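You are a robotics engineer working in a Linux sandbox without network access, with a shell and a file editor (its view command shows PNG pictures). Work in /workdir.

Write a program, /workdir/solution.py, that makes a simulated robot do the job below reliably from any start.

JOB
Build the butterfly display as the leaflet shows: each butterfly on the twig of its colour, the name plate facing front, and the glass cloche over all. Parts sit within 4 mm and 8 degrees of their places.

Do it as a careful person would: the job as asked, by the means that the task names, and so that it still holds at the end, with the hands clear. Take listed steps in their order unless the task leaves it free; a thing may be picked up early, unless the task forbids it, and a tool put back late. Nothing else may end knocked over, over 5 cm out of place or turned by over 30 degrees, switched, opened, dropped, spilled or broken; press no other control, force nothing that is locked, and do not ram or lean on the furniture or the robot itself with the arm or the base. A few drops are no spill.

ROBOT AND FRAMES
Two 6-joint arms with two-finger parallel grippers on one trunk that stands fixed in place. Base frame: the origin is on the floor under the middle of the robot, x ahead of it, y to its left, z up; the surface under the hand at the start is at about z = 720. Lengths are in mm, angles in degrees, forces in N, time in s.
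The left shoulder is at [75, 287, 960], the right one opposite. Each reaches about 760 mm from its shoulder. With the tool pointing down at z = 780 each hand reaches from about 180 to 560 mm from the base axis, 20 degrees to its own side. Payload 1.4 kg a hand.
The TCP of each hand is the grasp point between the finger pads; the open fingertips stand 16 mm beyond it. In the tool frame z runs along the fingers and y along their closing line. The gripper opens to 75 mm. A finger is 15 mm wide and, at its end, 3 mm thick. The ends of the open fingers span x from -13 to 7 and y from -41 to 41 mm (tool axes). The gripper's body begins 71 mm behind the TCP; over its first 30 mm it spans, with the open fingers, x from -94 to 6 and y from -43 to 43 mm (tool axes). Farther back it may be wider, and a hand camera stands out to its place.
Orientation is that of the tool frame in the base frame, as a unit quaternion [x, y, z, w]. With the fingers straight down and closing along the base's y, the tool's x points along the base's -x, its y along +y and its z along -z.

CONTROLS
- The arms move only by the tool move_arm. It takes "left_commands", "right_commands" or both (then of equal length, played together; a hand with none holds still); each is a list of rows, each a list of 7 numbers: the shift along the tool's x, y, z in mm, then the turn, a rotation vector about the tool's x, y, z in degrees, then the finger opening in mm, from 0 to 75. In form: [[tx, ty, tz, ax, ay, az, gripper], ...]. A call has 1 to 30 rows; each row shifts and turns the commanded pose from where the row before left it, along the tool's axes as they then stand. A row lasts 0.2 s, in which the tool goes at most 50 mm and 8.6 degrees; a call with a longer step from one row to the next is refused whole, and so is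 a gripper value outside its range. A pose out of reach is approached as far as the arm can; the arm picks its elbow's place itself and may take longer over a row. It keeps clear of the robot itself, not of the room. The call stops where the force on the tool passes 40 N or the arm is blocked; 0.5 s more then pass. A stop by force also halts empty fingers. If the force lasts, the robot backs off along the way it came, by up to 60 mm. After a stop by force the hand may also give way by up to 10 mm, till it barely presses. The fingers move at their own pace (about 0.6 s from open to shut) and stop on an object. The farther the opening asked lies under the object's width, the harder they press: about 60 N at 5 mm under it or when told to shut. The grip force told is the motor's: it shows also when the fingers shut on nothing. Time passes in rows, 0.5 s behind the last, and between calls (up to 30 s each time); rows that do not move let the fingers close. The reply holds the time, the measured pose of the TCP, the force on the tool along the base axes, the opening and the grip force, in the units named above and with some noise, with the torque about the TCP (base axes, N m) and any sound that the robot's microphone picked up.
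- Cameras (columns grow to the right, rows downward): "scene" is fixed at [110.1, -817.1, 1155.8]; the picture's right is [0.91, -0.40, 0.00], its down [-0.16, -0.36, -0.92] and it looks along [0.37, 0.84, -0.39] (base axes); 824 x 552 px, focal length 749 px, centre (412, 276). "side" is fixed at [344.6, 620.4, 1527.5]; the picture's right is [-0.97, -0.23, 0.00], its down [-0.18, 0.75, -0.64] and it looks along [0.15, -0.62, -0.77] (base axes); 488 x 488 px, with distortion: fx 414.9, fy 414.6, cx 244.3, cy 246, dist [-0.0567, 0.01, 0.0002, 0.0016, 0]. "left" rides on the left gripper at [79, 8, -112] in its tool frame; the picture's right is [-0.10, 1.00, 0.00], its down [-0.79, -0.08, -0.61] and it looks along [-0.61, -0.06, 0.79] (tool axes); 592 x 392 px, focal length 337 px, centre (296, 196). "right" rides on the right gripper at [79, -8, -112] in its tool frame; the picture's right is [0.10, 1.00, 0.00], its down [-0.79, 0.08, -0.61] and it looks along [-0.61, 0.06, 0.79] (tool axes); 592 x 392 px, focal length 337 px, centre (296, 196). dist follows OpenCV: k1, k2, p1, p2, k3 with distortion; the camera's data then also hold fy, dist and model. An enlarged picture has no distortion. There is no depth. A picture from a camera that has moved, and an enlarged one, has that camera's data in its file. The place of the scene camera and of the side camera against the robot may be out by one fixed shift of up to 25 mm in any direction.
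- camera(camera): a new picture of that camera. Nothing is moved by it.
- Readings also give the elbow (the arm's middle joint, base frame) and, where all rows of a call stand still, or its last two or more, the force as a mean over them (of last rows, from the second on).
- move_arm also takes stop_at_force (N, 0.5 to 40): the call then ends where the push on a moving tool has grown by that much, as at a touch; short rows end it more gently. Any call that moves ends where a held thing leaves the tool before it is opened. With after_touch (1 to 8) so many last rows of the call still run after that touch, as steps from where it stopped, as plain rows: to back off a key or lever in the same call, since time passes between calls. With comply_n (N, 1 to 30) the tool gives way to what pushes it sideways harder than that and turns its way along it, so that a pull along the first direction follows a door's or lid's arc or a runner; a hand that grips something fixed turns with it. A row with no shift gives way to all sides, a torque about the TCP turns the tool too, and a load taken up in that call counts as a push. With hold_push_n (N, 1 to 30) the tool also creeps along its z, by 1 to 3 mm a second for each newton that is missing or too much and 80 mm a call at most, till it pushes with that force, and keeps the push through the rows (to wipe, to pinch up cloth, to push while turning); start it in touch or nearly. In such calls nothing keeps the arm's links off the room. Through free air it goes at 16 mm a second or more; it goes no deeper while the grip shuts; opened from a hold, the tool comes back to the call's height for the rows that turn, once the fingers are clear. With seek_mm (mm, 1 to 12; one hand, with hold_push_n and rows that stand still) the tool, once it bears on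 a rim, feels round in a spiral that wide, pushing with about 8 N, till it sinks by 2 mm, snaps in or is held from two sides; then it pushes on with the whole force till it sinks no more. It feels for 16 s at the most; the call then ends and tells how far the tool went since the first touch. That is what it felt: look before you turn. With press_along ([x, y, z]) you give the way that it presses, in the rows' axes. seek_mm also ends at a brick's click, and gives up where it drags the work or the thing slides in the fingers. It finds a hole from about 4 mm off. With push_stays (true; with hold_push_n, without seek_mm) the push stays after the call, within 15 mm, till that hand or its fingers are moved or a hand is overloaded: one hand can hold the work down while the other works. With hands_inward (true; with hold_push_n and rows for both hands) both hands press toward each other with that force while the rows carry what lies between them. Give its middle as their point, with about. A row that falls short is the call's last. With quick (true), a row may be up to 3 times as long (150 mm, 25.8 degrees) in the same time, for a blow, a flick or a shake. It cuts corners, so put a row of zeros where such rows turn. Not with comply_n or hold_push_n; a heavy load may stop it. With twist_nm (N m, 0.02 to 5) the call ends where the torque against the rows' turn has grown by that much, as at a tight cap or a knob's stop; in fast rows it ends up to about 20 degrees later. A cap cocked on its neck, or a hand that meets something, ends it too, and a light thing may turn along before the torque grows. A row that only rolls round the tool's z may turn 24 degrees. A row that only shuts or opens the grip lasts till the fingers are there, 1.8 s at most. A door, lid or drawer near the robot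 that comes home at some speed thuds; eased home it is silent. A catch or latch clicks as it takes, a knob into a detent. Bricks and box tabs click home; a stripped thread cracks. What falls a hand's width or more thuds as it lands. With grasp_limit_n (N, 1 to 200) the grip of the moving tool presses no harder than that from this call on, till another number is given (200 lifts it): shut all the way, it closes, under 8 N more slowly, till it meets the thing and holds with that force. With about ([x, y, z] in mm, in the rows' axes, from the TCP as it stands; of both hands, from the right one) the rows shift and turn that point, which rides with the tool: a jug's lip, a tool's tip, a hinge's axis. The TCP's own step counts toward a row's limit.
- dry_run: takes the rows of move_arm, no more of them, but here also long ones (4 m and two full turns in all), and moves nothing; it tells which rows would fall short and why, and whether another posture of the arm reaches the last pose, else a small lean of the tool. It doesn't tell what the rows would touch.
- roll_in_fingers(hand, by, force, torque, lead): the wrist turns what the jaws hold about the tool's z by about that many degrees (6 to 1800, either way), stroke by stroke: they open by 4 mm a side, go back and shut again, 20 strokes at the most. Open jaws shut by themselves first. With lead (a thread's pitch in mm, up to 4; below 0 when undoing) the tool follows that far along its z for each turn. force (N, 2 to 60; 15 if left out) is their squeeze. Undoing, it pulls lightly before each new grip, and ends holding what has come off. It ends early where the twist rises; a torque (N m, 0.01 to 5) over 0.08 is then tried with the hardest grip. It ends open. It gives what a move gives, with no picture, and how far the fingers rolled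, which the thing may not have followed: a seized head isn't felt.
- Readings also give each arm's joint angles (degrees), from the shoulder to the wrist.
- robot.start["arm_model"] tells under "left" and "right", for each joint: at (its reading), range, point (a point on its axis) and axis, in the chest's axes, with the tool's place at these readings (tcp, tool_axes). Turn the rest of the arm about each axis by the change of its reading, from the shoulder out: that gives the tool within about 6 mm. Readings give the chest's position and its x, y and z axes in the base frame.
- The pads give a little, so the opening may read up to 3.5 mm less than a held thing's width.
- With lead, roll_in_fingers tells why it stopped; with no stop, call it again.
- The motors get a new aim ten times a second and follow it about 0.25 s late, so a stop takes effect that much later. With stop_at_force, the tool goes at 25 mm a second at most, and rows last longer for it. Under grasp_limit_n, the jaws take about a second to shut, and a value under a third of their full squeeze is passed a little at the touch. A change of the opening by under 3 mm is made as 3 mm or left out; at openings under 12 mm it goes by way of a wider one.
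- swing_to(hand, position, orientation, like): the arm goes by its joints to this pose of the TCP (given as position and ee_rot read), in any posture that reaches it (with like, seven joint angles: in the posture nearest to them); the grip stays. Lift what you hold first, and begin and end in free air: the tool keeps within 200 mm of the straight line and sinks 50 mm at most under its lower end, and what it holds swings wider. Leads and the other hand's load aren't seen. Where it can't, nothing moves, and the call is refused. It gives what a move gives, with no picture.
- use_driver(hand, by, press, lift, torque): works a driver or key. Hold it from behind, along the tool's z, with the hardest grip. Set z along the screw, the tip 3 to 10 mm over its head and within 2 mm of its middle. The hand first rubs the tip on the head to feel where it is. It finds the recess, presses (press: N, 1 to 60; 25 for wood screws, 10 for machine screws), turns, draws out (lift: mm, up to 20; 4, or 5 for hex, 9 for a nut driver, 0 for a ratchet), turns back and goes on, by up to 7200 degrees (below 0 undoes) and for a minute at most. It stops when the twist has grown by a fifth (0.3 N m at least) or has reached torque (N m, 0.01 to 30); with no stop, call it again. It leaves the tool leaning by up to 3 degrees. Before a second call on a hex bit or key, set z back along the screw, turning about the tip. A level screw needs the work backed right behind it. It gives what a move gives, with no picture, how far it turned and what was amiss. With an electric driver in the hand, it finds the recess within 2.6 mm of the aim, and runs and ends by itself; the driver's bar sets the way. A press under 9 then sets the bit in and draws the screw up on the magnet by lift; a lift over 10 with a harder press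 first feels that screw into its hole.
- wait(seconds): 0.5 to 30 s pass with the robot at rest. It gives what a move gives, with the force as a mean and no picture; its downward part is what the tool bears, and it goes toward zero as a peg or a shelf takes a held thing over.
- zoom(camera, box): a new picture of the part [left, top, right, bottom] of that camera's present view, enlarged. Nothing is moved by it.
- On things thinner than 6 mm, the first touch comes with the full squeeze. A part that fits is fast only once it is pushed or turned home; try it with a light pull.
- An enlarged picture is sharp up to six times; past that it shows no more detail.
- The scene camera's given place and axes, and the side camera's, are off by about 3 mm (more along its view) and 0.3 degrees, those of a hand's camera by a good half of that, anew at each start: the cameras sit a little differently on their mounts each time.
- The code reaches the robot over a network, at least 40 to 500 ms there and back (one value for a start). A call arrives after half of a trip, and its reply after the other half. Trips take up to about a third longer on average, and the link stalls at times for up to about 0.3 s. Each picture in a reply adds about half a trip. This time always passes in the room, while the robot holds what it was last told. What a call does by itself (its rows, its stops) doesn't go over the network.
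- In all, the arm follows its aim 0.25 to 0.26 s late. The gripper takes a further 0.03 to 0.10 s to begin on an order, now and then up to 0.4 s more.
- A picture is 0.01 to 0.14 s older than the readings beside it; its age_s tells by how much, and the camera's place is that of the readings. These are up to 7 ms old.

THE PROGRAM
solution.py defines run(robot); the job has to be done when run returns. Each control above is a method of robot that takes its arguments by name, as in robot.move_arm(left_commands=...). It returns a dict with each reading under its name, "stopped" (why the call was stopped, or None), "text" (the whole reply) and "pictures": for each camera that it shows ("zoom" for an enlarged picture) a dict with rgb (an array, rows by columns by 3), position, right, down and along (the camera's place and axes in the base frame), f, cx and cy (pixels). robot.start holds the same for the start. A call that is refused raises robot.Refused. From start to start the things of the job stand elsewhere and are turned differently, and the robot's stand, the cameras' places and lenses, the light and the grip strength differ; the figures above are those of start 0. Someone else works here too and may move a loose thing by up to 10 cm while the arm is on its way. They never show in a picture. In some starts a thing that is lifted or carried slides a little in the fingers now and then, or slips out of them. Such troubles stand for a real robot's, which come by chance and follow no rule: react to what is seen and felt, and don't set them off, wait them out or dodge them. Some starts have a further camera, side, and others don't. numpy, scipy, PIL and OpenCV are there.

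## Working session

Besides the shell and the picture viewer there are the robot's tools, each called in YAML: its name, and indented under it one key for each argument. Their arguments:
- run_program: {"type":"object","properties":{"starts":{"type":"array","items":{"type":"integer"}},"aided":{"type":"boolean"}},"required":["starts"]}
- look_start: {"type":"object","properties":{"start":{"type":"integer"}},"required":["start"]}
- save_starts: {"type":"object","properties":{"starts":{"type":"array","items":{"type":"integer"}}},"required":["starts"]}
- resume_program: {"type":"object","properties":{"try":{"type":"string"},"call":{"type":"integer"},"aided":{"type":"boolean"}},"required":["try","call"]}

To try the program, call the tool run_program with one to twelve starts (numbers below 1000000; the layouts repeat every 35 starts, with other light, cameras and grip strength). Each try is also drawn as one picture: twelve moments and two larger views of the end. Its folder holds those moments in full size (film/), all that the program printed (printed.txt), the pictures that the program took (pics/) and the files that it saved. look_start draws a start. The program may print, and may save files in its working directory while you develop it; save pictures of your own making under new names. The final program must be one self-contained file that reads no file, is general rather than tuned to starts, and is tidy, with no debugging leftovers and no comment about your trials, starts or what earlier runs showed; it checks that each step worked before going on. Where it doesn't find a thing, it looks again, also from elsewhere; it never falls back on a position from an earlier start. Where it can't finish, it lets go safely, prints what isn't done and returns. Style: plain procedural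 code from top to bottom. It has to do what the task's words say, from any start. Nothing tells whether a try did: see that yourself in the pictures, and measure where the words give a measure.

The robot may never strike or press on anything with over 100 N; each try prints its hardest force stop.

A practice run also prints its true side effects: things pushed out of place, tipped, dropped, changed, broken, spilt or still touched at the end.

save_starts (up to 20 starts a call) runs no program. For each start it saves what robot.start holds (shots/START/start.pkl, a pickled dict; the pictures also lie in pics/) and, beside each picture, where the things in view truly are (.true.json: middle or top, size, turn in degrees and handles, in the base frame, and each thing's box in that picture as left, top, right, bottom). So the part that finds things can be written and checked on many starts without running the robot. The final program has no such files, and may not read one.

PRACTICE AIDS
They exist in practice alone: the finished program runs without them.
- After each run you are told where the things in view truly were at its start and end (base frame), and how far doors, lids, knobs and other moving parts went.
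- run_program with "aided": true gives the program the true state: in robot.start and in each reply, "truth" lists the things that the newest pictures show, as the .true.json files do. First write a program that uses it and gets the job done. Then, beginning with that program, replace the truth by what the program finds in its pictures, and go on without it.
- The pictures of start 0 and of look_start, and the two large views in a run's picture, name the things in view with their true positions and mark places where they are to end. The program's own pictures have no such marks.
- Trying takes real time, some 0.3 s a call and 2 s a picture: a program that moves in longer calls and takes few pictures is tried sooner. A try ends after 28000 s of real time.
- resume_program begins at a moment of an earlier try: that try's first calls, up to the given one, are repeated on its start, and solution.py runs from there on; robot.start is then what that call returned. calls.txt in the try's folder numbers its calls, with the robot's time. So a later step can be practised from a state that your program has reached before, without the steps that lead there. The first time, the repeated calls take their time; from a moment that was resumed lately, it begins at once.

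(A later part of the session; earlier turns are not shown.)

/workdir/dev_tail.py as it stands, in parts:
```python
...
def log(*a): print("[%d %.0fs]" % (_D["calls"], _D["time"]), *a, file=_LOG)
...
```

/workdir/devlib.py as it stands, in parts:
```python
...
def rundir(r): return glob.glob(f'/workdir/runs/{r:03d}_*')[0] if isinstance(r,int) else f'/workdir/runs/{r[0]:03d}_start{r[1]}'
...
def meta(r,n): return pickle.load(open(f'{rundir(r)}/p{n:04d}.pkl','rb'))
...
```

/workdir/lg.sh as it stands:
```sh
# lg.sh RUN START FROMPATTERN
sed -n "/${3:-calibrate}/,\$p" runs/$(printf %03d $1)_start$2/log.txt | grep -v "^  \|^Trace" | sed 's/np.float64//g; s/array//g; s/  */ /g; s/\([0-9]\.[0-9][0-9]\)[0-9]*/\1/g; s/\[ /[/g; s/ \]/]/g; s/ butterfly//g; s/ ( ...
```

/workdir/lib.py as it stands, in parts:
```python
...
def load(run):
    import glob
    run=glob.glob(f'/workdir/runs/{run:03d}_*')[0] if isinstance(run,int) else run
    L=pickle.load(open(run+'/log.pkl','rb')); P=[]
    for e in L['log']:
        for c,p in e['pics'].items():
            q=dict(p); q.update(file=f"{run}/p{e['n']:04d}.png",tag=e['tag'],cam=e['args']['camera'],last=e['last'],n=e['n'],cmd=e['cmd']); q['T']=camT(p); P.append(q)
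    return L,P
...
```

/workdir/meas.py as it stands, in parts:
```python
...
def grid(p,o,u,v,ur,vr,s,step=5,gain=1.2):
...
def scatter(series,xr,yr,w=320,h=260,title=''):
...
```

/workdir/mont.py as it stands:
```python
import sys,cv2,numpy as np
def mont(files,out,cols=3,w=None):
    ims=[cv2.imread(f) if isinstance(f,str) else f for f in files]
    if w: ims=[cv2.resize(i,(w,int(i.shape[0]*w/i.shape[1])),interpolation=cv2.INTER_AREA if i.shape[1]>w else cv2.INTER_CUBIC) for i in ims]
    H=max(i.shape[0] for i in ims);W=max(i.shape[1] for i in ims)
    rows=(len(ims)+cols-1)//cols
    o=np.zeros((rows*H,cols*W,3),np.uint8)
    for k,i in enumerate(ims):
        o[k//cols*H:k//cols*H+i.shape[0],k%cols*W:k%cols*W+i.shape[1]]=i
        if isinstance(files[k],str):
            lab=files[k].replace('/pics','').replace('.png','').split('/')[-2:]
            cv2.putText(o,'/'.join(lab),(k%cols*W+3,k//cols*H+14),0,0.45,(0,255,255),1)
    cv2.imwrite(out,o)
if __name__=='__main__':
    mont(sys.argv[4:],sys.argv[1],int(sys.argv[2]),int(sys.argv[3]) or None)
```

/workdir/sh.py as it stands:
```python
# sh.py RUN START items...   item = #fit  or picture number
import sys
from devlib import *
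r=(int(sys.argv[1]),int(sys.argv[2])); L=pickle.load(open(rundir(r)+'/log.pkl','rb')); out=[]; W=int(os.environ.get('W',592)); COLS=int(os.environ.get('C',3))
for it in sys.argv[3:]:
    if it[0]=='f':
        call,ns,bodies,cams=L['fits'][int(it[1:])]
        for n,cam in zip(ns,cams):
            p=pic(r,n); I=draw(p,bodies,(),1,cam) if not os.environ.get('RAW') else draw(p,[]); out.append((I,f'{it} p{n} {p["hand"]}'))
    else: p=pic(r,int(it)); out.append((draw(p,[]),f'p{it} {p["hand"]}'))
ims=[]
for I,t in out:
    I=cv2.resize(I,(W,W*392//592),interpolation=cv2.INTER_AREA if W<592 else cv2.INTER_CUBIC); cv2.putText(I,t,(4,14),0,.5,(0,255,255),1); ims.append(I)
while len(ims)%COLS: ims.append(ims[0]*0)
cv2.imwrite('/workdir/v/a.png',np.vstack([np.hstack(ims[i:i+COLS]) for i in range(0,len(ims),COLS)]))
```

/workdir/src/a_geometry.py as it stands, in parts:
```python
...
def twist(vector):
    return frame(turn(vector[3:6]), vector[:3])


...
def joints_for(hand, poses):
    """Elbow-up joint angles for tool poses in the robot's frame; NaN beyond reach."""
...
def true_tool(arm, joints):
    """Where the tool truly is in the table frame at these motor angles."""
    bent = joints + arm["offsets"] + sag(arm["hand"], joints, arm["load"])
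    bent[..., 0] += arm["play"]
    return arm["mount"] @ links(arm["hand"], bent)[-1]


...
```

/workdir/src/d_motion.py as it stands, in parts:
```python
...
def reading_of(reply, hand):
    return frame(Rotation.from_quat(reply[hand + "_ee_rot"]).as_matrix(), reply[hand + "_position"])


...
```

```bash
cd /workdir && ./lg.sh 16 0 "===== name plate" | cut -c1-175; grep -n "aim" runs/016_start0/log.txt | tail -22 | cut -c1-150
```

```text
[203 313s] ===== name plate
[208 325s] match #223 [206, 208] name plate [-139.1 -0.2 -32.3 -0. -1. -0.] d[0.1 0. -0.1 0.4 0. 0.2] r0.87 s[0.93]
[208 325s] plan name plate merit -3 right z22 y90 p0 final True start[0. -0. -0.] end[-60. 1. -9. -0. 0. 0.]
[210 330s] match #224 [210] name plate [-140.2 -1.1 -32.2 0.6 0.2 -0.4] d[-1.2 -0.9 0.1 0.7 1.2 -0.4] r0.66 s[0.84]
[212 332s] match #227 [212] name plate [-141.4 -1.5 -32.5 -0.1 1.7 0.] d[-1.1 -0.4 -0.3 -0.7 1.5 0.4] r0.66 s[0.86]
[221 343s] take width 4.3
[226 349s] match #228 [225, 226] name plate [-59.2 2. 13.3 0.2 -1.6 0.2] d[0.5 0.8 1.4 0.2 -1.8 0.] r0.60 s[0.83 0.87]
[232 354s] match #230 [231, 232] name plate [-59.1 0.8 4.2 -0.5 1.3 -0.2] d[-0.1 0.4 0.3 -0.6 1.1 -0.2] r0.62 s[0.83 0.79]
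[233 356s] aim 9.5 [-0.96 -0.73 10.5] [-0.18 0.67 -0.11] [0.2, 0.3, -0.7]
[234 357s] aim 9.5 [0.03 -0.31 10.93] [0.06 0.27 -0.18] [6.1, 6.0, -0.6]
[235 359s] aim 4 [0.75 0.03 7.97] [0.22 -0.05 -0.21] [1.2, 1.1, 1.9]
[236 360s] aim 4 [0.41 0.58 7.77] [0.14 -0.45 0.11] [0.9, 1.0, 5.0]
[237 360s] aim 12 [-0.89 0.13 8.42] [-0.1 0.11 0.3] [-2.2, -1.3, 0.0]
[238 362s] aim 9.5 [-0.45 0.47 8.44] [0.06 -0.05 0.15] [0.6, 0.8, -0.7]
[239 362s] aim 9.5 [-0.41 0.41 8.45] [0.06 -0.05 0.3] [1.3, -1.8, 0.5]
[240 364s] aim 9.5 [-0.47 -0.27 8.34] [-0.02 0.04 -0.18] [-0.3, -1.2, -0.2]
[241 364s] aim 9.5 [-0.7 -0.06 8.44] [0.06 0.11 -0.02] [-0.5, 0.6, 0.4]
[242 366s] aim 9.5 [-0.73 -0.03 9.83] [-0.02 0.2 -0.2] [-7.6, -5.2, 0.0]
[243 366s] aim 9.5 [1.16 1.16 11.14] [0.14 -0.12 -0.23] [-1.2, -0.3, -0.2]
[244 368s] aim 9.5 [1.34 0.54 10.72] [-0.02 -0.13 0.15] [0.9, 0.8, -0.2]
[245 368s] aim 9.5 [0.02 -0.84 8.12] [-0.18 0.03 0.15] [4.8, 4.1, -0.9]
[246 370s] aim 9.5 [-0.31 -1.12 7.63] [-0.18 0.03 0.18] [0.7, 0.9, -0.5]
[247 370s] aim 9.5 [-0.44 -0.89 8.81] [-0.26 0.12 -0.22] [5.2, 3.6, -1.6]
[248 372s] aim 4 [-0.39 -0.4 7.62] [-0.1 0.12 -0.09] [-0.7, -0.6, 0.1]
[249 373s] aim 4 [0.01 -1.09 6.43] [-0.18 -0.13 0.05] [1.2, 1.6, 1.0]
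[250 374s] aim 12 [1.12 -0.57 8.22] [-0.18 -0.28 -0.06] [-1.4, -1.2, -2.9]
[251 375s] aim 9.5 [0.36 0.62 8.43] [-0.02 -0.12 0.11] [4.6, 2.6, -0.8]
[252 376s] aim 9.5 [-0.15 0.46 7.94] [0.06 -0.05 0.15] [1.6, 0.3, -0.2]
[253 377s] aim 4 [0.46 -0.64 7.05] [0.06 -0.05 0.15] [2.6, 2.2, 0.3]
[254 378s] aim 4 [-0.1 -0.45 6.45] [0.06 0.12 -0.2] [0.7, -0.3, 2.4]
[255 379s] aim 12 [-0.14 -0.2 7.55] [0.14 0.19 -0.01] [2.5, 2.9, -0.8]
[256 380s] aim 4 [-0.06 -0.94 5.84] [-0.1 -0.04 -0.22] [0.1, -0.6, 1.6]
[257 381s] aim 0 [-0.58 -0.32 0.82] [-0.18 0.2 0.03] [-7.6, -7.1, 1.3]
[258 382s] aim -1 [-0.03 -0.1 0.05] [-0.02 -0.12 -0.15] [6.6, 4.1, 0.9]
[259 383s] aim -2 [-0.15 -0.42 -0.87] [-0.18 0.04 0.02] [-2.1, -2.6, 1.0]
[264 387s] match #233 [263, 264] name plate [-59.2 0.6 -9.2 0.2 -2.1 0.1] d[0.8 0.4 0.4 0.1 -2.2 0.2] r0.54 s[0.79 0.89]
[264 387s] SEATED name plate ((0.93), (2.19)) 0.53
[264 387s] ===== lower branch
[269 398s] match #234 [267, 269] lower branch [-85.8 190.3 -32.9 0.4 0.3 0.] d[0.4 -0.1 -0.3 0.4 -0.1 0.2] r0.80 s[0.9]
[269 398s] plan lower branch merit -2 left z49 y-40 p30 final True start[0. 0. 0.] end[4. 1. -13. 0. 0. 0.]
[272 403s] match #236 [272] lower branch [-85.8 190.8 -32.5 0.3 0.5 0.2] d[-0. 0.5 0.4 -0.1 0.2 0.2] r0.80 s[0.88]
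[274 405s] match #239 [274] lower branch [-85.6 189.9 -32.3 -0.1 0.5 0.] d[0.2 -0.9 0.2 -0.4 -0. -0.2] r0.78 s[0.86]
[281 414s] take width 25.6
[286 421s] match #241 [285, 286] lower branch [2.4 3.8 8.4 0.7 0.4 0.1] d[-0.8 2.1 -1.4 0.3 0.1 0.1] r0.78 s[0.81 0.83]
[289 423s] match #242 [288, 289] lower branch [5.2 1. 5. 0. -0.3 0.1] d[0.6 -0.3 0.4 -0.2 -0.2 -0.] r0.77 s[0.79 0.82]
[290 425s] aim 13.5 [2.32 -1. 17.17] [-0.2 -0.48 -0.] [-0.8, -0.6, 0.6]
[291 426s] aim 13.5 [-0.63 -0.15 12.6] [0.1 0.06 0.07] [-5.0, 6.0, -0.6]
[292 427s] aim 13.5 [-0.83 -0.55 12.9] [0.11 0.06 0.06] [-2.0, 1.9, -0.7]
[293 428s] aim 13.5 [-0.83 -0.55 12.8] [0.11 0.06 0.06] [-1.4, 2.7, -0.5]
[294 429s] aim 13.5 [-0.73 -2.72 13.09] [-0.31 0.03 -0.45] [1.1, -0.1, -0.6]
[295 430s] aim 13.5 [-1. -1.52 14.2] [-0.08 0.09 -0.15] [5.7, -4.1, -0.6]
[296 431s] aim 13.5 [-0.97 -1.28 13.81] [-0.1 0.25 -0.09] [-0.4, 0.2, -1.0]
[297 432s] aim 13.5 [-0.57 -0.79 13.82] [-0.1 0.25 -0.09] [-0.4, -0.1, -0.5]
[298 433s] aim 13.5 [1.11 0.72 13.29] [0.2 -0.21 0.1] [7.0, -6.2, -0.5]
[299 434s] aim 13.5 [-0.37 2.03 11.63] [0.4 -0.05 -0.05] [7.4, -6.9, -1.3]
[300 435s] aim 8 [0.69 -0.05 10.01] [-0.29 -0.19 0.01] [7.3, -6.0, 0.1]
[301 436s] aim 8 [1.01 0.85 9.21] [-0.01 -0.17 0.13] [-6.0, 4.6, -0.9]
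[302 437s] aim 0 [0.94 0.24 2.] [-0.07 0. 0.12] [-1.6, 0.1, 0.7]
[303 438s] aim -1 [0.25 0.59 -1.71] [-0.01 -0.17 0.15] [5.8, -5.6, 0.3]
[304 439s] aim -2 [-0.39 0.55 -2.2] [0.04 -0.04 0.18] [0.1, 0.9, -0.6]
[309 443s] match #244 [308, 309] lower branch [3.1 0.7 -14.2 0.1 0.4 0.1] d[-0.1 -0.2 0.2 -0. 0.4 -0.2] r0.82 s[0.88 0.81]
[309 443s] SEATED lower branch ((2.47), (0.41)) 0.81
[309 443s] ===== blue
[313 449s] match #247 [311, 313] blue [-20. -259.8 -31.7 0.1 0.1 0.3] d[0.6 0.2 0.5 0.1 -0.5 0.5] r0.80 s[0.76]
[313 449s] plan blue merit -8 right z18 y78 p25 final True start[-0. 0. 0.] end[3. 53. 21. 0. 0. 0.]
[316 456s] match #249 [316] blue [-20.3 -258.6 -32.1 1. -0.4 -0.2] d[-0.3 1.2 -0.4 0.9 -0.5 -0.5] r0.72 s[0.77]
[320 460s] match #251 [320] blue [-19.8 -257.9 -32.1 1.6 -0.7 -0.8] d[0.6 0.7 0. 0.6 -0.3 -0.6] r0.76 s[0.85]
[330 472s] take width 10.4
[336 483s] match #253 [335, 336] blue [2.1 52.5 44.5 2.7 -0.2 -8.7] d[-1.2 1.2 0.7 2.9 -0.8 -8.8] r0.65 s[0.68 0.88]
[342 489s] match #254 [341, 342] blue [3. 50.9 37.3 -2.4 0.6 0.1] d[-0.1 -2.1 -0. -2.4 0.2 -0.1] r0.67 s[0.75 0.86]
[347 493s] match #257 [346, 347] blue [3.1 52.4 39.6 -1.3 0.6 -1.2] d[-0. 0.1 0.8 -1.5 0.3 -0.9] r0.68 s[0.8 0.88]
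[352 497s] match #259 [351, 352] blue [3.3 52.6 38.4 0.6 0.3 0.7] d[0.2 -0.4 -0. 0.2 -0.2 0.6] r0.68 s[0.76 0.88]
[353 499s] aim 13.5 [1.48 -0.41 17.65] [0.32 -0.4 0.22] [6.0, 3.5, 0.2]
[354 500s] aim 13.5 [1.23 -0.61 14.85] [0.32 -0.39 0.13] [3.0, 2.0, 1.4]
[355 501s] aim 13.5 [1.52 -1.19 15.8] [-0.09 -0.21 -0.33] [-2.3, -1.1, -0.7]
[356 502s] aim 13.5 [1.13 -0.49 15.61] [0.09 -0.08 -0.17] [-0.3, -0.8, 0.1]
[357 503s] aim 13.5 [0.17 -0.23 13.47] [-0.16 0.07 0.23] [-10.0, -6.3, -0.5]
[358 504s] aim 8 [-0.1 0.07 7.] [-0. -0.09 0.2] [0.3, -0.1, 0.6]
[359 506s] aim 0 [-0.64 0.79 1.22] [0.15 0.02 -0.27] [0.6, 0.2, 1.0]
[360 506s] aim -1 [-0.66 0.58 -0.31] [-0.08 0.03 0.06] [-10.3, -6.2, -0.2]
[361 507s] aim -2 [0.77 3.1 -2.72] [0.65 -0.38 0.1] [2.3, 2.0, 1.2]
[366 511s] match #261 [365, 366] blue [3.9 52.1 21.8 -3.1 0.5 12.4] d[-0.3 -3.4 2.9 -3.7 0.4 12.3] r0.73 s[0.77 0.84]
[366 511s] SEATED blue ((0.26), (13.26)) 0.73
[366 511s] ===== white
[370 519s] match #262 [368, 370] white [-95.1 -305.1 -31.8 -0. 0.2 -0.3] d[0.1 0.2 0. -0. 0.1 -0.1] r0.91 s[0.9]
[370 519s] plan white merit -12 right z18 y78 p35 final True start[-0. 0. 0.] end[44. 25. 21. 0. 1. -0.]
[373 527s] match #264 [373] white [-95.4 -304.1 -32. 0.4 -0.2 -0.5] d[-0.3 1. -0.2 0.4 -0.4 -0.1] r0.83 s[0.91]
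[377 530s] match #267 [377] white [-95.3 -302.6 -32.1 1.4 -0.5 -0.8] d[0.1 1.6 -0.1 1. -0.3 -0.4] r0.71 s[0.9]
[384 540s] take width 10.4
[390 550s] match #269 [389, 390] white [44.4 24.3 47.9 0.9 0.8 -8.9] d[-1.1 -0.8 0.1 0.4 0.3 -8.7] r0.64 s[0.71 0.89]
[396 558s] match #270 [395, 396] white [43.9 26.7 35.7 0.4 0.5 0.7] d[0.7 0.5 -0.1 -0.1 -0.3 0.9] r0.55 s[0.68 0.89]
[397 561s] aim 8 [-0.91 0.37 10.39] [0.16 -0.32 -0.14] [10.4, 3.7, 0.2]
[398 562s] aim 8 [1.33 1.99 10.76] [0.18 -0.39 0.09] [9.3, 3.1, -0.7]
[399 564s] aim 16 [-0.54 -1.03 12.6] [-0.32 0.26 -0.11] [12.3, 5.5, 0.0]
[400 566s] aim 13.5 [-0.71 0.26 14.84] [0.04 0.3 0.11] [-11.1, -4.6, -1.4]
[401 567s] aim 13.5 [0.71 0.29 15.95] [0.13 0.14 -0.06] [4.3, 1.4, 0.3]
[402 568s] aim 13.5 [-0.04 -1.07 12.41] [-0.23 0.11 -0.1] [-8.9, -3.6, -0.1]
[403 569s] aim 13.5 [-0.71 -0.92 12.74] [-0.07 0.15 -0.05] [-11.3, -2.8, 0.1]
[404 570s] aim 13.5 [1.09 -0.34 13.04] [-0.01 -0.18 0.02] [-2.4, -0.6, -1.0]
[405 572s] aim 13.5 [-1.12 -1.26 12.13] [-0.14 0.28 -0.25] [-10.7, -4.4, 0.2]
[406 575s] aim 13.5 [1.25 0.14 16.07] [0.19 -0.39 0.15] [10.3, 3.9, -0.5]
[407 576s] aim 13.5 [0.12 -0.65 13.85] [0.02 -0.16 0.04] [5.0, 2.6, -0.5]
[408 577s] aim 13.5 [0.6 0.87 13.95] [0.09 -0.29 0.04] [9.3, 3.4, -0.4]
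[409 578s] aim 13.5 [0.2 1.14 13.53] [0.02 -0. -0.05] [7.8, 1.7, 0.3]
[410 579s] aim 8 [-1.39 0.38 3.72] [-0.14 0.33 0.02] [-6.8, -2.2, 0.1]
[411 580s] aim 0 [-1.19 0.48 1.78] [0.12 -0.11 0.2] [-10.7, -3.0, -0.6]
[412 582s] aim -1 [0.87 0.51 0.3] [-0.23 0.16 -0.06] [-10.2, -4.1, 0.4]
[413 583s] aim -2 [1.53 2.14 -2.1] [0.41 -0.48 0.25] [-6.0, -2.2, 0.1]
[418 587s] match #273 [417, 418] white [44.7 25.2 21.2 -2.8 -0.7 10.] d[-0.7 -3.3 1.9 -3.4 -0.8 9.9] r0.76 s[0.82 0.87]
[418 587s] SEATED white ((0.60), (12.02)) 0.75
[418 587s] ===== green
[422 594s] match #274 [420, 422] green [55.1 -140. -32.1 -0.1 0.1 0.3] d[0.3 -0. 0.3 -0.4 -0.4 -0.8] r0.83 s[0.8]
[422 594s] plan green merit -7 right z18 y-90 p-15 final True start[0. -0. -0.] end[44. -25. 21. 1. 0. -2.]
[428 603s] match #277 [428] green [54.6 -140.5 -32.8 1.5 -0.2 0.3] d[-0.6 -0.5 -0.6 1.5 -0.3 -0.] r0.70 s[0.9]
[431 606s] match #278 [431] green [54.3 -140.4 -33.1 0.3 -0.1 0.3] d[-0.2 0.1 -0.3 -1.1 0.2 -0.] r0.72 s[0.86]
[437 613s] take TROUBLE it is not held properly
[437 613s] Traceback (most recent call last):
<run_path>.Trouble: it is not held properly

167:[357 503s]   aim 13.5 [ 0.17 -0.23 13.47] [-0.16  0.07  0.23] [-10.0, -6.3, -0.5]
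168:[358 504s]   aim 8 [-0.1   0.07  7.  ] [-0.   -0.09  0.2 ] [0.3, -0.1, 0.6]
169:[359 506s]   aim 0 [-0.64  0.79  1.22] [ 0.15  0.02 -0.27] [0.6, 0.2, 1.0]
170:[360 506s]   aim -1 [-0.66  0.58 -0.31] [-0.08  0.03  0.06] [-10.3, -6.2, -0.2]
171:[361 507s]   aim -2 [ 0.77  3.1  -2.72] [ 0.65 -0.38  0.1 ] [2.3, 2.0, 1.2]
182:[397 561s]   aim 8 [-0.91  0.37 10.39] [ 0.16 -0.32 -0.14] [10.4, 3.7, 0.2]
183:[398 562s]   aim 8 [ 1.33  1.99 10.76] [ 0.18 -0.39  0.09] [9.3, 3.1, -0.7]
184:[399 564s]   aim 16 [-0.54 -1.03 12.6 ] [-0.32  0.26 -0.11] [12.3, 5.5, 0.0]
185:[400 566s]   aim 13.5 [-0.71  0.26 14.84] [0.04 0.3  0.11] [-11.1, -4.6, -1.4]
186:[401 567s]   aim 13.5 [ 0.71  0.29 15.95] [ 0.13  0.14 -0.06] [4.3, 1.4, 0.3]
187:[402 568s]   aim 13.5 [-0.04 -1.07 12.41] [-0.23  0.11 -0.1 ] [-8.9, -3.6, -0.1]
188:[403 569s]   aim 13.5 [-0.71 -0.92 12.74] [-0.07  0.15 -0.05] [-11.3, -2.8, 0.1]
189:[404 570s]   aim 13.5 [ 1.09 -0.34 13.04] [-0.01 -0.18  0.02] [-2.4, -0.6, -1.0]
190:[405 572s]   aim 13.5 [-1.12 -1.26 12.13] [-0.14  0.28 -0.25] [-10.7, -4.4, 0.2]
191:[406 575s]   aim 13.5 [ 1.25  0.14 16.07] [ 0.19 -0.39  0.15] [10.3, 3.9, -0.5]
192:[407 576s]   aim 13.5 [ 0.12 -0.65 13.85] [ 0.02 -0.16  0.04] [5.0, 2.6, -0.5]
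193:[408 577s]   aim 13.5 [ 0.6   0.87 13.95] [ 0.09 -0.29  0.04] [9.3, 3.4, -0.4]
194:[409 578s]   aim 13.5 [ 0.2   1.14 13.53] [ 0.02 -0.   -0.05] [7.8, 1.7, 0.3]
195:[410 579s]   aim 8 [-1.39  0.38  3.72] [-0.14  0.33  0.02] [-6.8, -2.2, 0.1]
196:[411 580s]   aim 0 [-1.19  0.48  1.78] [ 0.12 -0.11  0.2 ] [-10.7, -3.0, -0.6]
197:[412 582s]   aim -1 [0.87 0.51 0.3 ] [-0.23  0.16 -0.06] [-10.2, -4.1, 0.4]
198:[413 583s]   aim -2 [ 1.53  2.14 -2.1 ] [ 0.41 -0.48  0.25] [-6.0, -2.2, 0.1]
```

View /workdir/runs/016_start7/film.png

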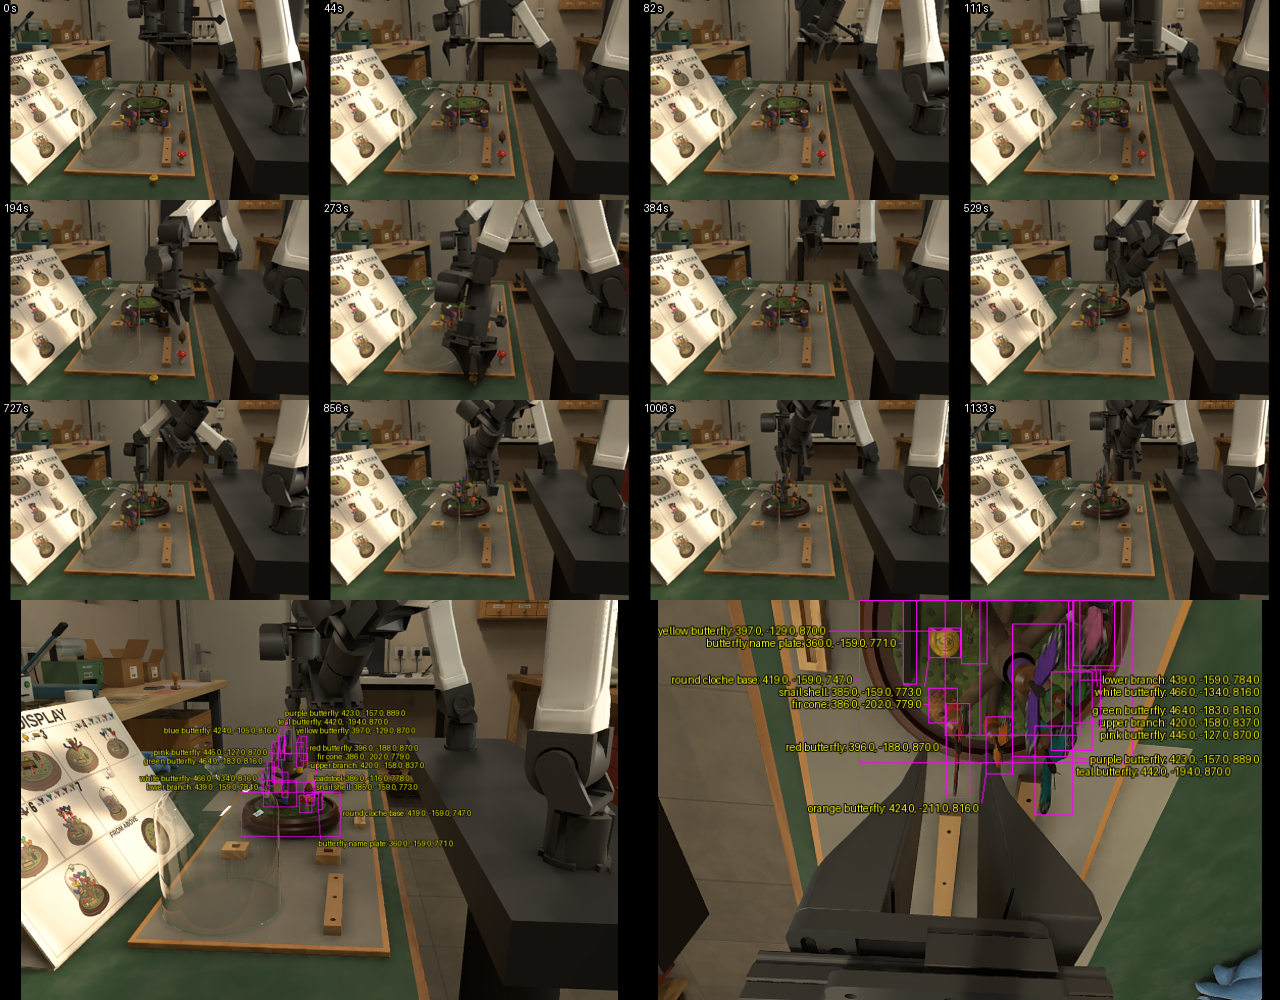

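```bash
cd /workdir && ./lg.sh 16 7 "=====" | grep "plan\|SEATED\|take\|!" | cut -c1-130 | sed 's/final True //; s/end\[.*//' ; ./lg.sh 16 9 "===== toad" | cut -c1-170; python3 - <<'EOF'
import pickle,numpy as np
np.set_printoptions(precision=1,suppress=True)
L=pickle.load(open('/workdir/runs/016_start0/log.pkl','rb'))
for c,h,k,r,cmd in L['moves'][-9:]: print(c,h,len(k[h+'_commands']),np.array(r[h+'_position']),cmd[:3,3],r[h+'_width'],r[h+'_contact_force'],r[h+'_gripper_force'])
EOF
python3 sh.py 16 0 f277 f278 f261 f273
```

```text
[82 182s] plan fir cone merit 0 right z22 y-70 p0 start[0. -0. -0.] 
[101 214s] take width 19.8
[131 251s] SEATED fir cone ((1.29), (2.65)) 0.77
[135 264s] plan snail merit -3 left z20 y40 p30 start[-0. -0. -0.] 
[145 279s] take width 20.5
[171 318s] SEATED snail ((1.04), (3.10)) 0.75
[175 327s] plan toadstool merit -1 left z32 y-90 p20 start[-0. -0. 0.] 
[189 345s] take width 23.6
[216 378s] SEATED toadstool ((0.90), (0.64)) 0.83
[221 391s] plan name plate merit -4 right z22 y90 p0 start[-0. -0. 0.] 
[231 408s] take width 4.0
[271 454s] SEATED name plate ((0.35), (0.67)) 0.59
[276 465s] plan lower branch merit 0 right z49 y-10 p0 start[0. 0. 0.] 
[288 486s] take width 25.3
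[313 516s] SEATED lower branch ((2.08), (0.39)) 0.84
[317 524s] plan blue merit -1 right z18 y90 p0 start[0. -0. -0.] 
[327 540s] take width 10.6
[349 570s] SEATED blue ((0.17), (2.95)) 0.72
[353 582s] plan white merit -4 right z18 y-90 p0 start[-0. -0. -0.] 
[367 603s] take width 10.6
[398 640s] SEATED white ((0.78), (2.82)) 0.82
[402 649s] plan green merit -4 right z18 y90 p0 start[0. 0. -0.] 
[414 669s] take width 10.6
[443 700s] SEATED green ((0.38), (2.89)) 0.70
[447 710s] plan orange merit -1 right z18 y-90 p0 start[0. 0. 0.] 
[460 730s] take width 10.6
[489 764s] SEATED orange ((0.30), (2.02)) 0.75
[494 776s] plan upper branch merit -1 right z64 y-60 p0 start[-0. 0. -0.] 
[510 803s] take width 11.8
[535 838s] SEATED upper branch ((2.16), (0.46)) 0.85
[539 846s] plan pink merit -2 right z18 y90 p0 start[-0. -0. -0.] 
[549 863s] take width 10.6
[569 888s] SEATED pink ((0.56), (5.39)) 0.76
[573 897s] plan yellow merit -8 right z18 y-78 p5 start[-0. 0. -10.] 
[583 916s] take width 10.6
[607 949s] SEATED yellow ((0.99), (5.35)) 0.69
[611 958s] plan purple merit -1 right z18 y-90 p0 start[0. 0. -0.] 
[623 979s] take width 10.6
[654 1015s] SEATED purple ((0.99), (1.65)) 0.72
[658 1024s] plan teal merit -1 right z18 y-90 p0 start[-0. -0. 0.] 
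[668 1041s] take width 10.6
[698 1074s] SEATED teal ((0.32), (2.63)) 0.75
[702 1084s] plan red merit -5 right z18 y-90 p-5 start[-0. -0. 0.] 
[717 1108s] take width 10.6
[738 1132s] SEATED red ((0.19), (3.77)) 0.65
[168 273s] ===== toadstool
[210 332s] guesses toadstool [0.62 0.46 0.35 0.32 0.22] (([-62., 307., -17.]), 'tilt 6')
[211 338s] ! left None ['heard: thud']
[214 341s] match #226 [212, 214] toadstool [-64.4 306.6 -36.9 1. 5.4 8.] d[0.1 -0.3 -0. -0.6 -0.3 0.1] r0.00 s[0.]
[214 341s] guesses toadstool [0.53 0.52 0.41 0.4] (([8., 258., -31.]), 'tilt 79')
[218 346s] match #237 [216, 218] toadstool [-96.5 310.4 -17.3 10.4 72.6 2.5] d[-4.4 -1.1 -3.2 2.6 -1.4 4.3] r0.04 s[0.04]
[218 346s] guesses toadstool [0.73 0.47 0.32 0.29 0.16] (([11., 265., -30.]), 'tilt 95')
[218 346s] plan TROUBLE no grip reaches both the part and its seat
[218 346s] Traceback (most recent call last):
<run_path>.Trouble: no grip reaches both the part and its seat

427 right 1 [ 550.8 -206.   803.5] [ 550.4 -207.   807.5] 26.5 [10.3, 1.0, -1.5] 0.0
429 right 2 [ 552.2 -200.7  787.8] [ 549.7 -201.   783.6] 26.5 [-6.3, 0.1, 2.0] 0.1
430 right 1 [ 547.9 -199.2  779.7] [ 547.6 -199.1  777. ] 26.5 [-3.5, -0.2, 0.4] 0.0
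432 right 1 [ 549.7 -192.6  765.7] [ 549.1 -193.7  764.1] 26.5 [6.9, 0.6, -0.4] 0.0
433 right 1 [ 549.3 -193.2  765.7] [ 549.  -194.6  765.1] 26.5 [8.8, -1.0, -2.3] 0.1
434 right 1 [ 550.2 -192.3  762.1] [ 549.2 -193.4  759.5] 26.5 [-1.0, -0.8, 1.6] 0.0
435 right 1 [ 549.7 -191.9  758.9] [ 548.6 -193.   757.9] 26.5 [-8.3, 0.2, 1.6] 0.0
436 right 1 [ 549.8 -192.6  759.6] [ 548.5 -193.3  758.9] 26.5 [0.4, -0.1, -0.3] 0.1
437 right 2 [ 549.7 -192.8  758.7] [ 548.5 -193.3  758.9] 21.8 [-1.3, -0.4, 0.5] 36.4
```

View /workdir/v/a.png

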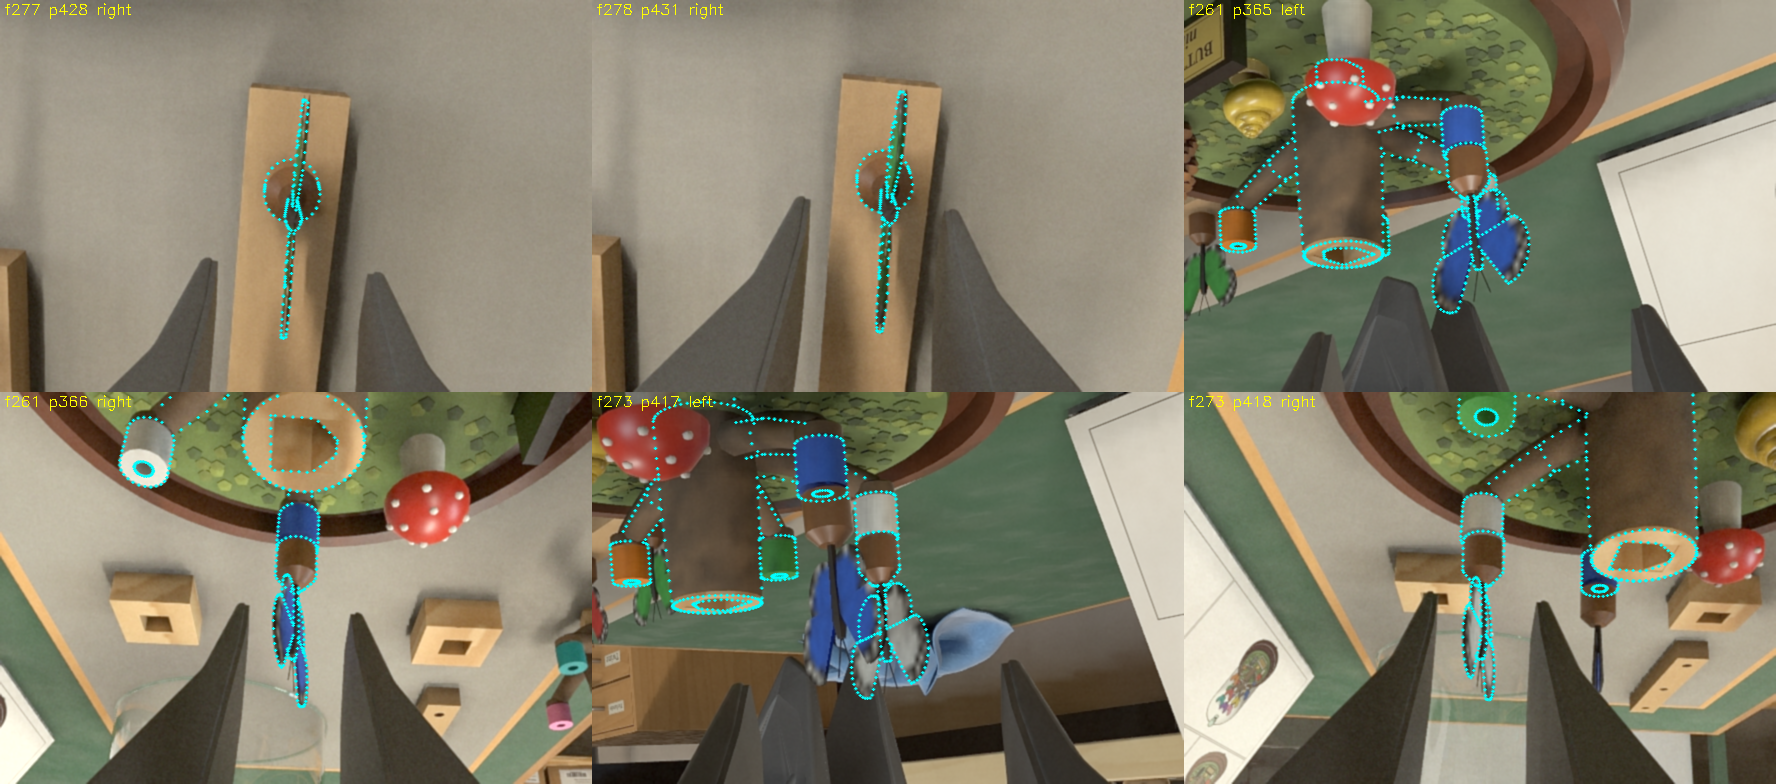

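```bash
cd /workdir && ./lg.sh 16 9 | grep "guesses" | cut -c1-150; cat > t.py <<'EOF'
from devlib import *
r=(16,9); L=pickle.load(open(rundir(r)+'/log.pkl','rb'))
arm=meta(r,210)['arms']['left']
prev=None
for c,h,k,rep,cmd in L['moves']:
    if h=='left':
        if c in (209,211,213):
            P=prev.copy(); print(c,end=': ')
            for row in k['left_commands']:
                P=P@twist(row); print((true_tool(arm,joints_for('left',P))@[0,0,16,1])[:3].round(),end=' ')
            print()
        prev=cmd
EOF
python3 t.py; W=440 C=4 python3 sh.py 16 9 208 210 212 214
```

```text
[81 123s] guesses lower branch [0.81 0.81 0.8 0.8 0.18] (([-68., 190., 0.]), 'tilt 1')
[81 123s] guesses upper branch [0.86 0.85 0.85 0.85 0.12] (([43., 185., -3.]), 'tilt 1')
[81 123s] guesses name plate [0.78] (([-139., -0., -18.]), 'tilt 2')
[81 123s] guesses green [0.74 0.26 0.25 0.25 0.23] (([55., -140., -3.]), 'tilt 0')
[81 123s] guesses white [0.82 0.44 0.43 0.39 0.38] (([-95., -305., -3.]), 'tilt 1')
[81 123s] guesses orange [0.69 0.29 0.25 0.25 0.23] (([55., -290., -4.]), 'tilt 1')
[81 123s] guesses blue [0.71 0.29 0.26 0.25 0.23] (([-19., -260., -4.]), 'tilt 0')
[81 123s] guesses purple [0.76 0.3 0.26 0.25 0.24] (([-19., -185., -4.]), 'tilt 0')
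[81 123s] guesses teal [0.79 0.3 0.25 0.24 0.22] (([-19., -335., -3.]), 'tilt 1')
[81 123s] guesses pink [0.86 0.3 0.26 0.25 0.23] (([-95., -230., -4.]), 'tilt 0')
[81 123s] guesses red [0.71 0.3 0.28 0.25 0.23] (([55., -215., -4.]), 'tilt 1')
[81 123s] guesses yellow [0.72 0.3 0.25 0.24 0.23] (([-95., -380., -3.]), 'tilt 1')
[81 123s] guesses toadstool [0.41 0.39 0.36 0.34 0.29] (([-66., 305., -16.]), 'tilt 23')
[81 123s] guesses snail [0.84 0.8 0.66 0.53 0.51] (([-90., 485., -26.]), 'tilt 17')
[81 123s] guesses fir cone [0.92 0.56 0.41 0.34 0.] (([-130., 434., -11.]), 'tilt 3')
[210 332s] guesses toadstool [0.62 0.46 0.35 0.32 0.22] (([-62., 307., -17.]), 'tilt 6')
[214 341s] guesses toadstool [0.53 0.52 0.41 0.4] (([8., 258., -31.]), 'tilt 79')
[218 346s] guesses toadstool [0.73 0.47 0.32 0.29 0.16] (([11., 265., -30.]), 'tilt 95')
211: [-56. 476. 180.] [-58. 475. 187.] [-61. 475. 200.] [-61. 475. 200.] [-58. 463. 192.] [-57. 457. 188.] [-53. 427. 168.] [-51. 397. 149.] [-51. 369. 133.] [-54. 341. 119.] [-59. 316. 109.] [-66. 292. 101.] [-70. 283.  98.] [-70. 283.  98.] [-71. 284.  85.] [-71. 284.  78.] [-76. 289.  46.] [-78. 291.  33.] 
213: [-81. 292.  37.] [-82. 292.  38.] [-87. 294.  43.] [-90. 297.  48.] [-93. 299.  55.] [-95. 302.  61.] [-96. 305.  68.] [-96. 308.  75.] [-95. 309.  78.] 
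```

View /workdir/v/a.png

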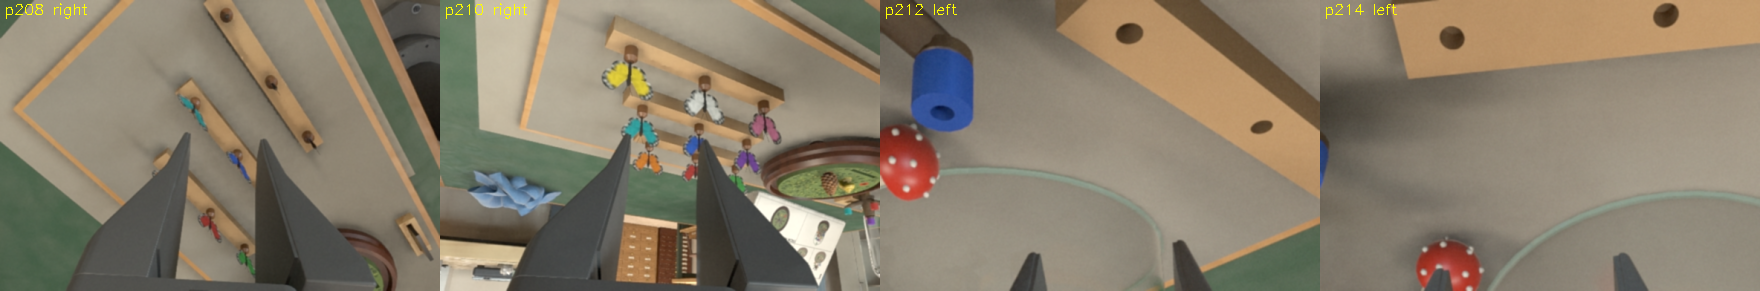

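```bash
cd /workdir && cat > t.py <<'EOF'
from devlib import *
import matplotlib; matplotlib.use('Agg'); import matplotlib.pyplot as plt
fig,ax=plt.subplots(3,6,figsize=(18,9))
for i,r in enumerate([(16,7),(16,0),(16,9)]):
    L=pickle.load(open(rundir(r)+'/log.pkl','rb')); last={}; X=[]
    for c,h,k,rep,cmd in L['moves']:
        q=joints_for(h,reading_of(rep,h)); u=joints_for(h,cmd)
        if h in last and h=='right':
            q0,u0=last[h]
            if np.abs(u-u0).max()>0.01 and np.abs(u-u0).max()<6: X.append(np.r_[u-q0,q-q0,u-q,u-u0])
        last[h]=(q,u)
    X=np.array(X)
    for j in range(6):
        ax[i,j].scatter(X[:,j],X[:,12+j],s=6,c=np.sign(X[:,18+j]),cmap='coolwarm'); ax[i,j].set_xlim(-3,3); ax[i,j].set_ylim(-1.3,1.3); ax[i,j].grid()
plt.tight_layout(); plt.savefig('v/a.png',dpi=85)
EOF
python3 t.py
```

```text
Traceback (most recent call last):
  File "/workdir/t.py", line 2, in <module>
    import matplotlib; matplotlib.use('Agg'); import matplotlib.pyplot as plt
    ^^^^^^^^^^^^^^^^^
ModuleNotFoundError: No module named 'matplotlib'
```

View /workdir/v/a.png

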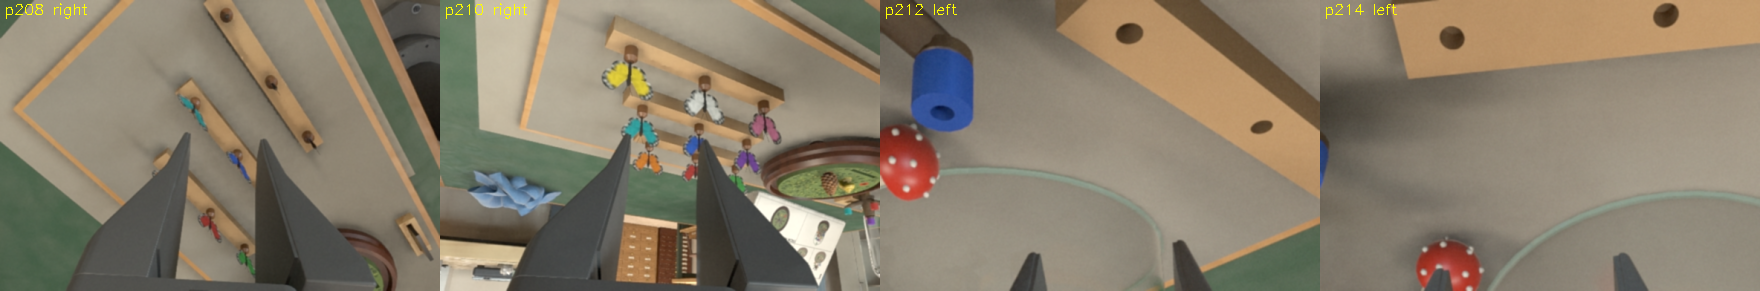

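```bash
cd /workdir && cat > plot.py <<'EOF'
import numpy as np,cv2
def panel(x,y,c=None,xl=3,yl=1.3,w=280,h=240,t=''):
    I=np.full((h,w,3),255,'u1')
    for g in np.arange(-5,5.1,1): cv2.line(I,(int((g/xl+1)*w/2),0),(int((g/xl+1)*w/2),h),(150,)*3 if g==0 else (225,)*3)
    for g in np.arange(-5,5.1,.5): cv2.line(I,(0,int((1-g/yl)*h/2)),(w,int((1-g/yl)*h/2)),(150,)*3 if g==0 else (225,)*3)
    for i in range(len(x)): cv2.circle(I,(int((x[i]/xl+1)*w/2),int((1-y[i]/yl)*h/2)),1,(0,0,220) if c is not None and c[i]>0 else (200,60,0),-1)
    cv2.rectangle(I,(0,0),(w-1,h-1),(0,0,0)); cv2.putText(I,t,(4,14),0,.45,(0,0,0),1); return I
def save(rows): cv2.imwrite('/workdir/v/a.png',np.vstack([np.hstack(r) for r in rows]))
EOF
cat > t.py <<'EOF'
from devlib import *
import plot
rows=[]
for i,r in enumerate([(16,7),(16,0)]):
    L=pickle.load(open(rundir(r)+'/log.pkl','rb')); last={}; X=[]
    for c,h,k,rep,cmd in L['moves']:
        q=joints_for(h,reading_of(rep,h)); u=joints_for(h,cmd)
        if h in last and h=='right':
            q0,u0=last[h]
            if np.abs(u-u0).max()>0.01 and np.abs(u-u0).max()<6: X.append(np.r_[u-q0,q-q0,u-q,u-u0])
        last[h]=(q,u)
    X=np.array(X)
    rows.append([plot.panel(X[:,j],X[:,12+j],X[:,18+j],2,1.1,t=f'j{j+1} lag vs cmd-q0') for j in range(6)])
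    rows.append([plot.panel(X[:,j],X[:,6+j],X[:,18+j],2,1.1,t=f'j{j+1} dq vs cmd-q0') for j in range(6)])
plot.save(rows)
EOF
python3 t.py
```

```text
(no output)
```

View /workdir/v/a.png

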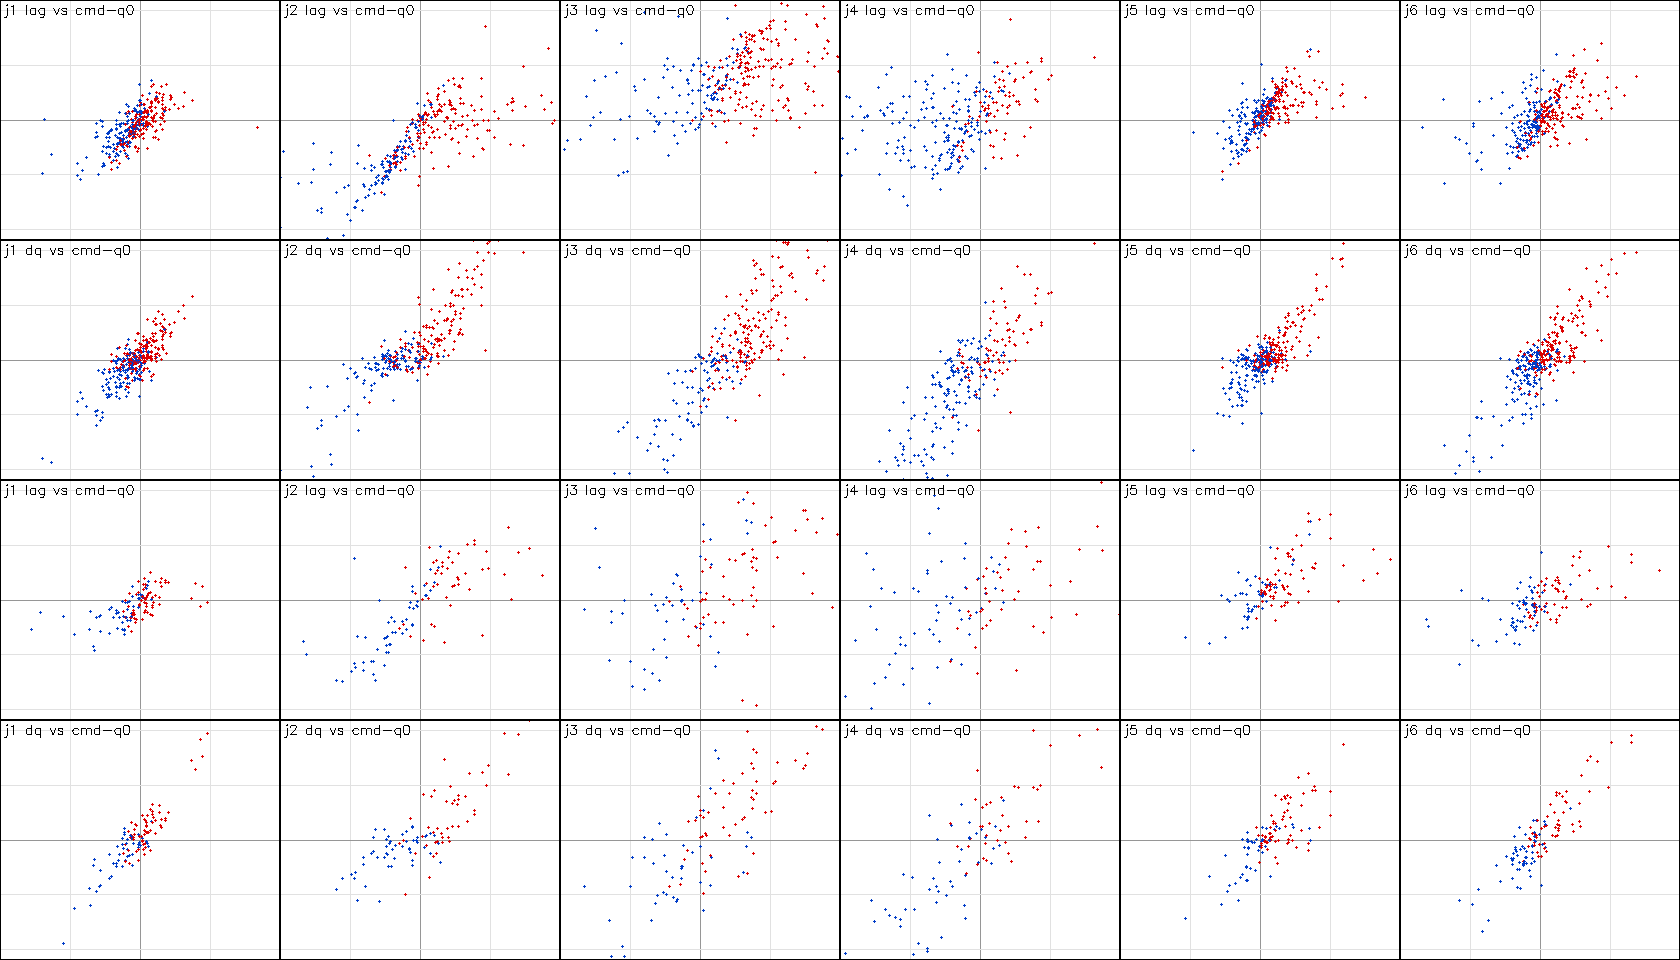

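```bash
cd /workdir && C=4 W=480 python3 sh.py 16 0 f253 f269 335 336 389 390
```

```text
(no output)
```

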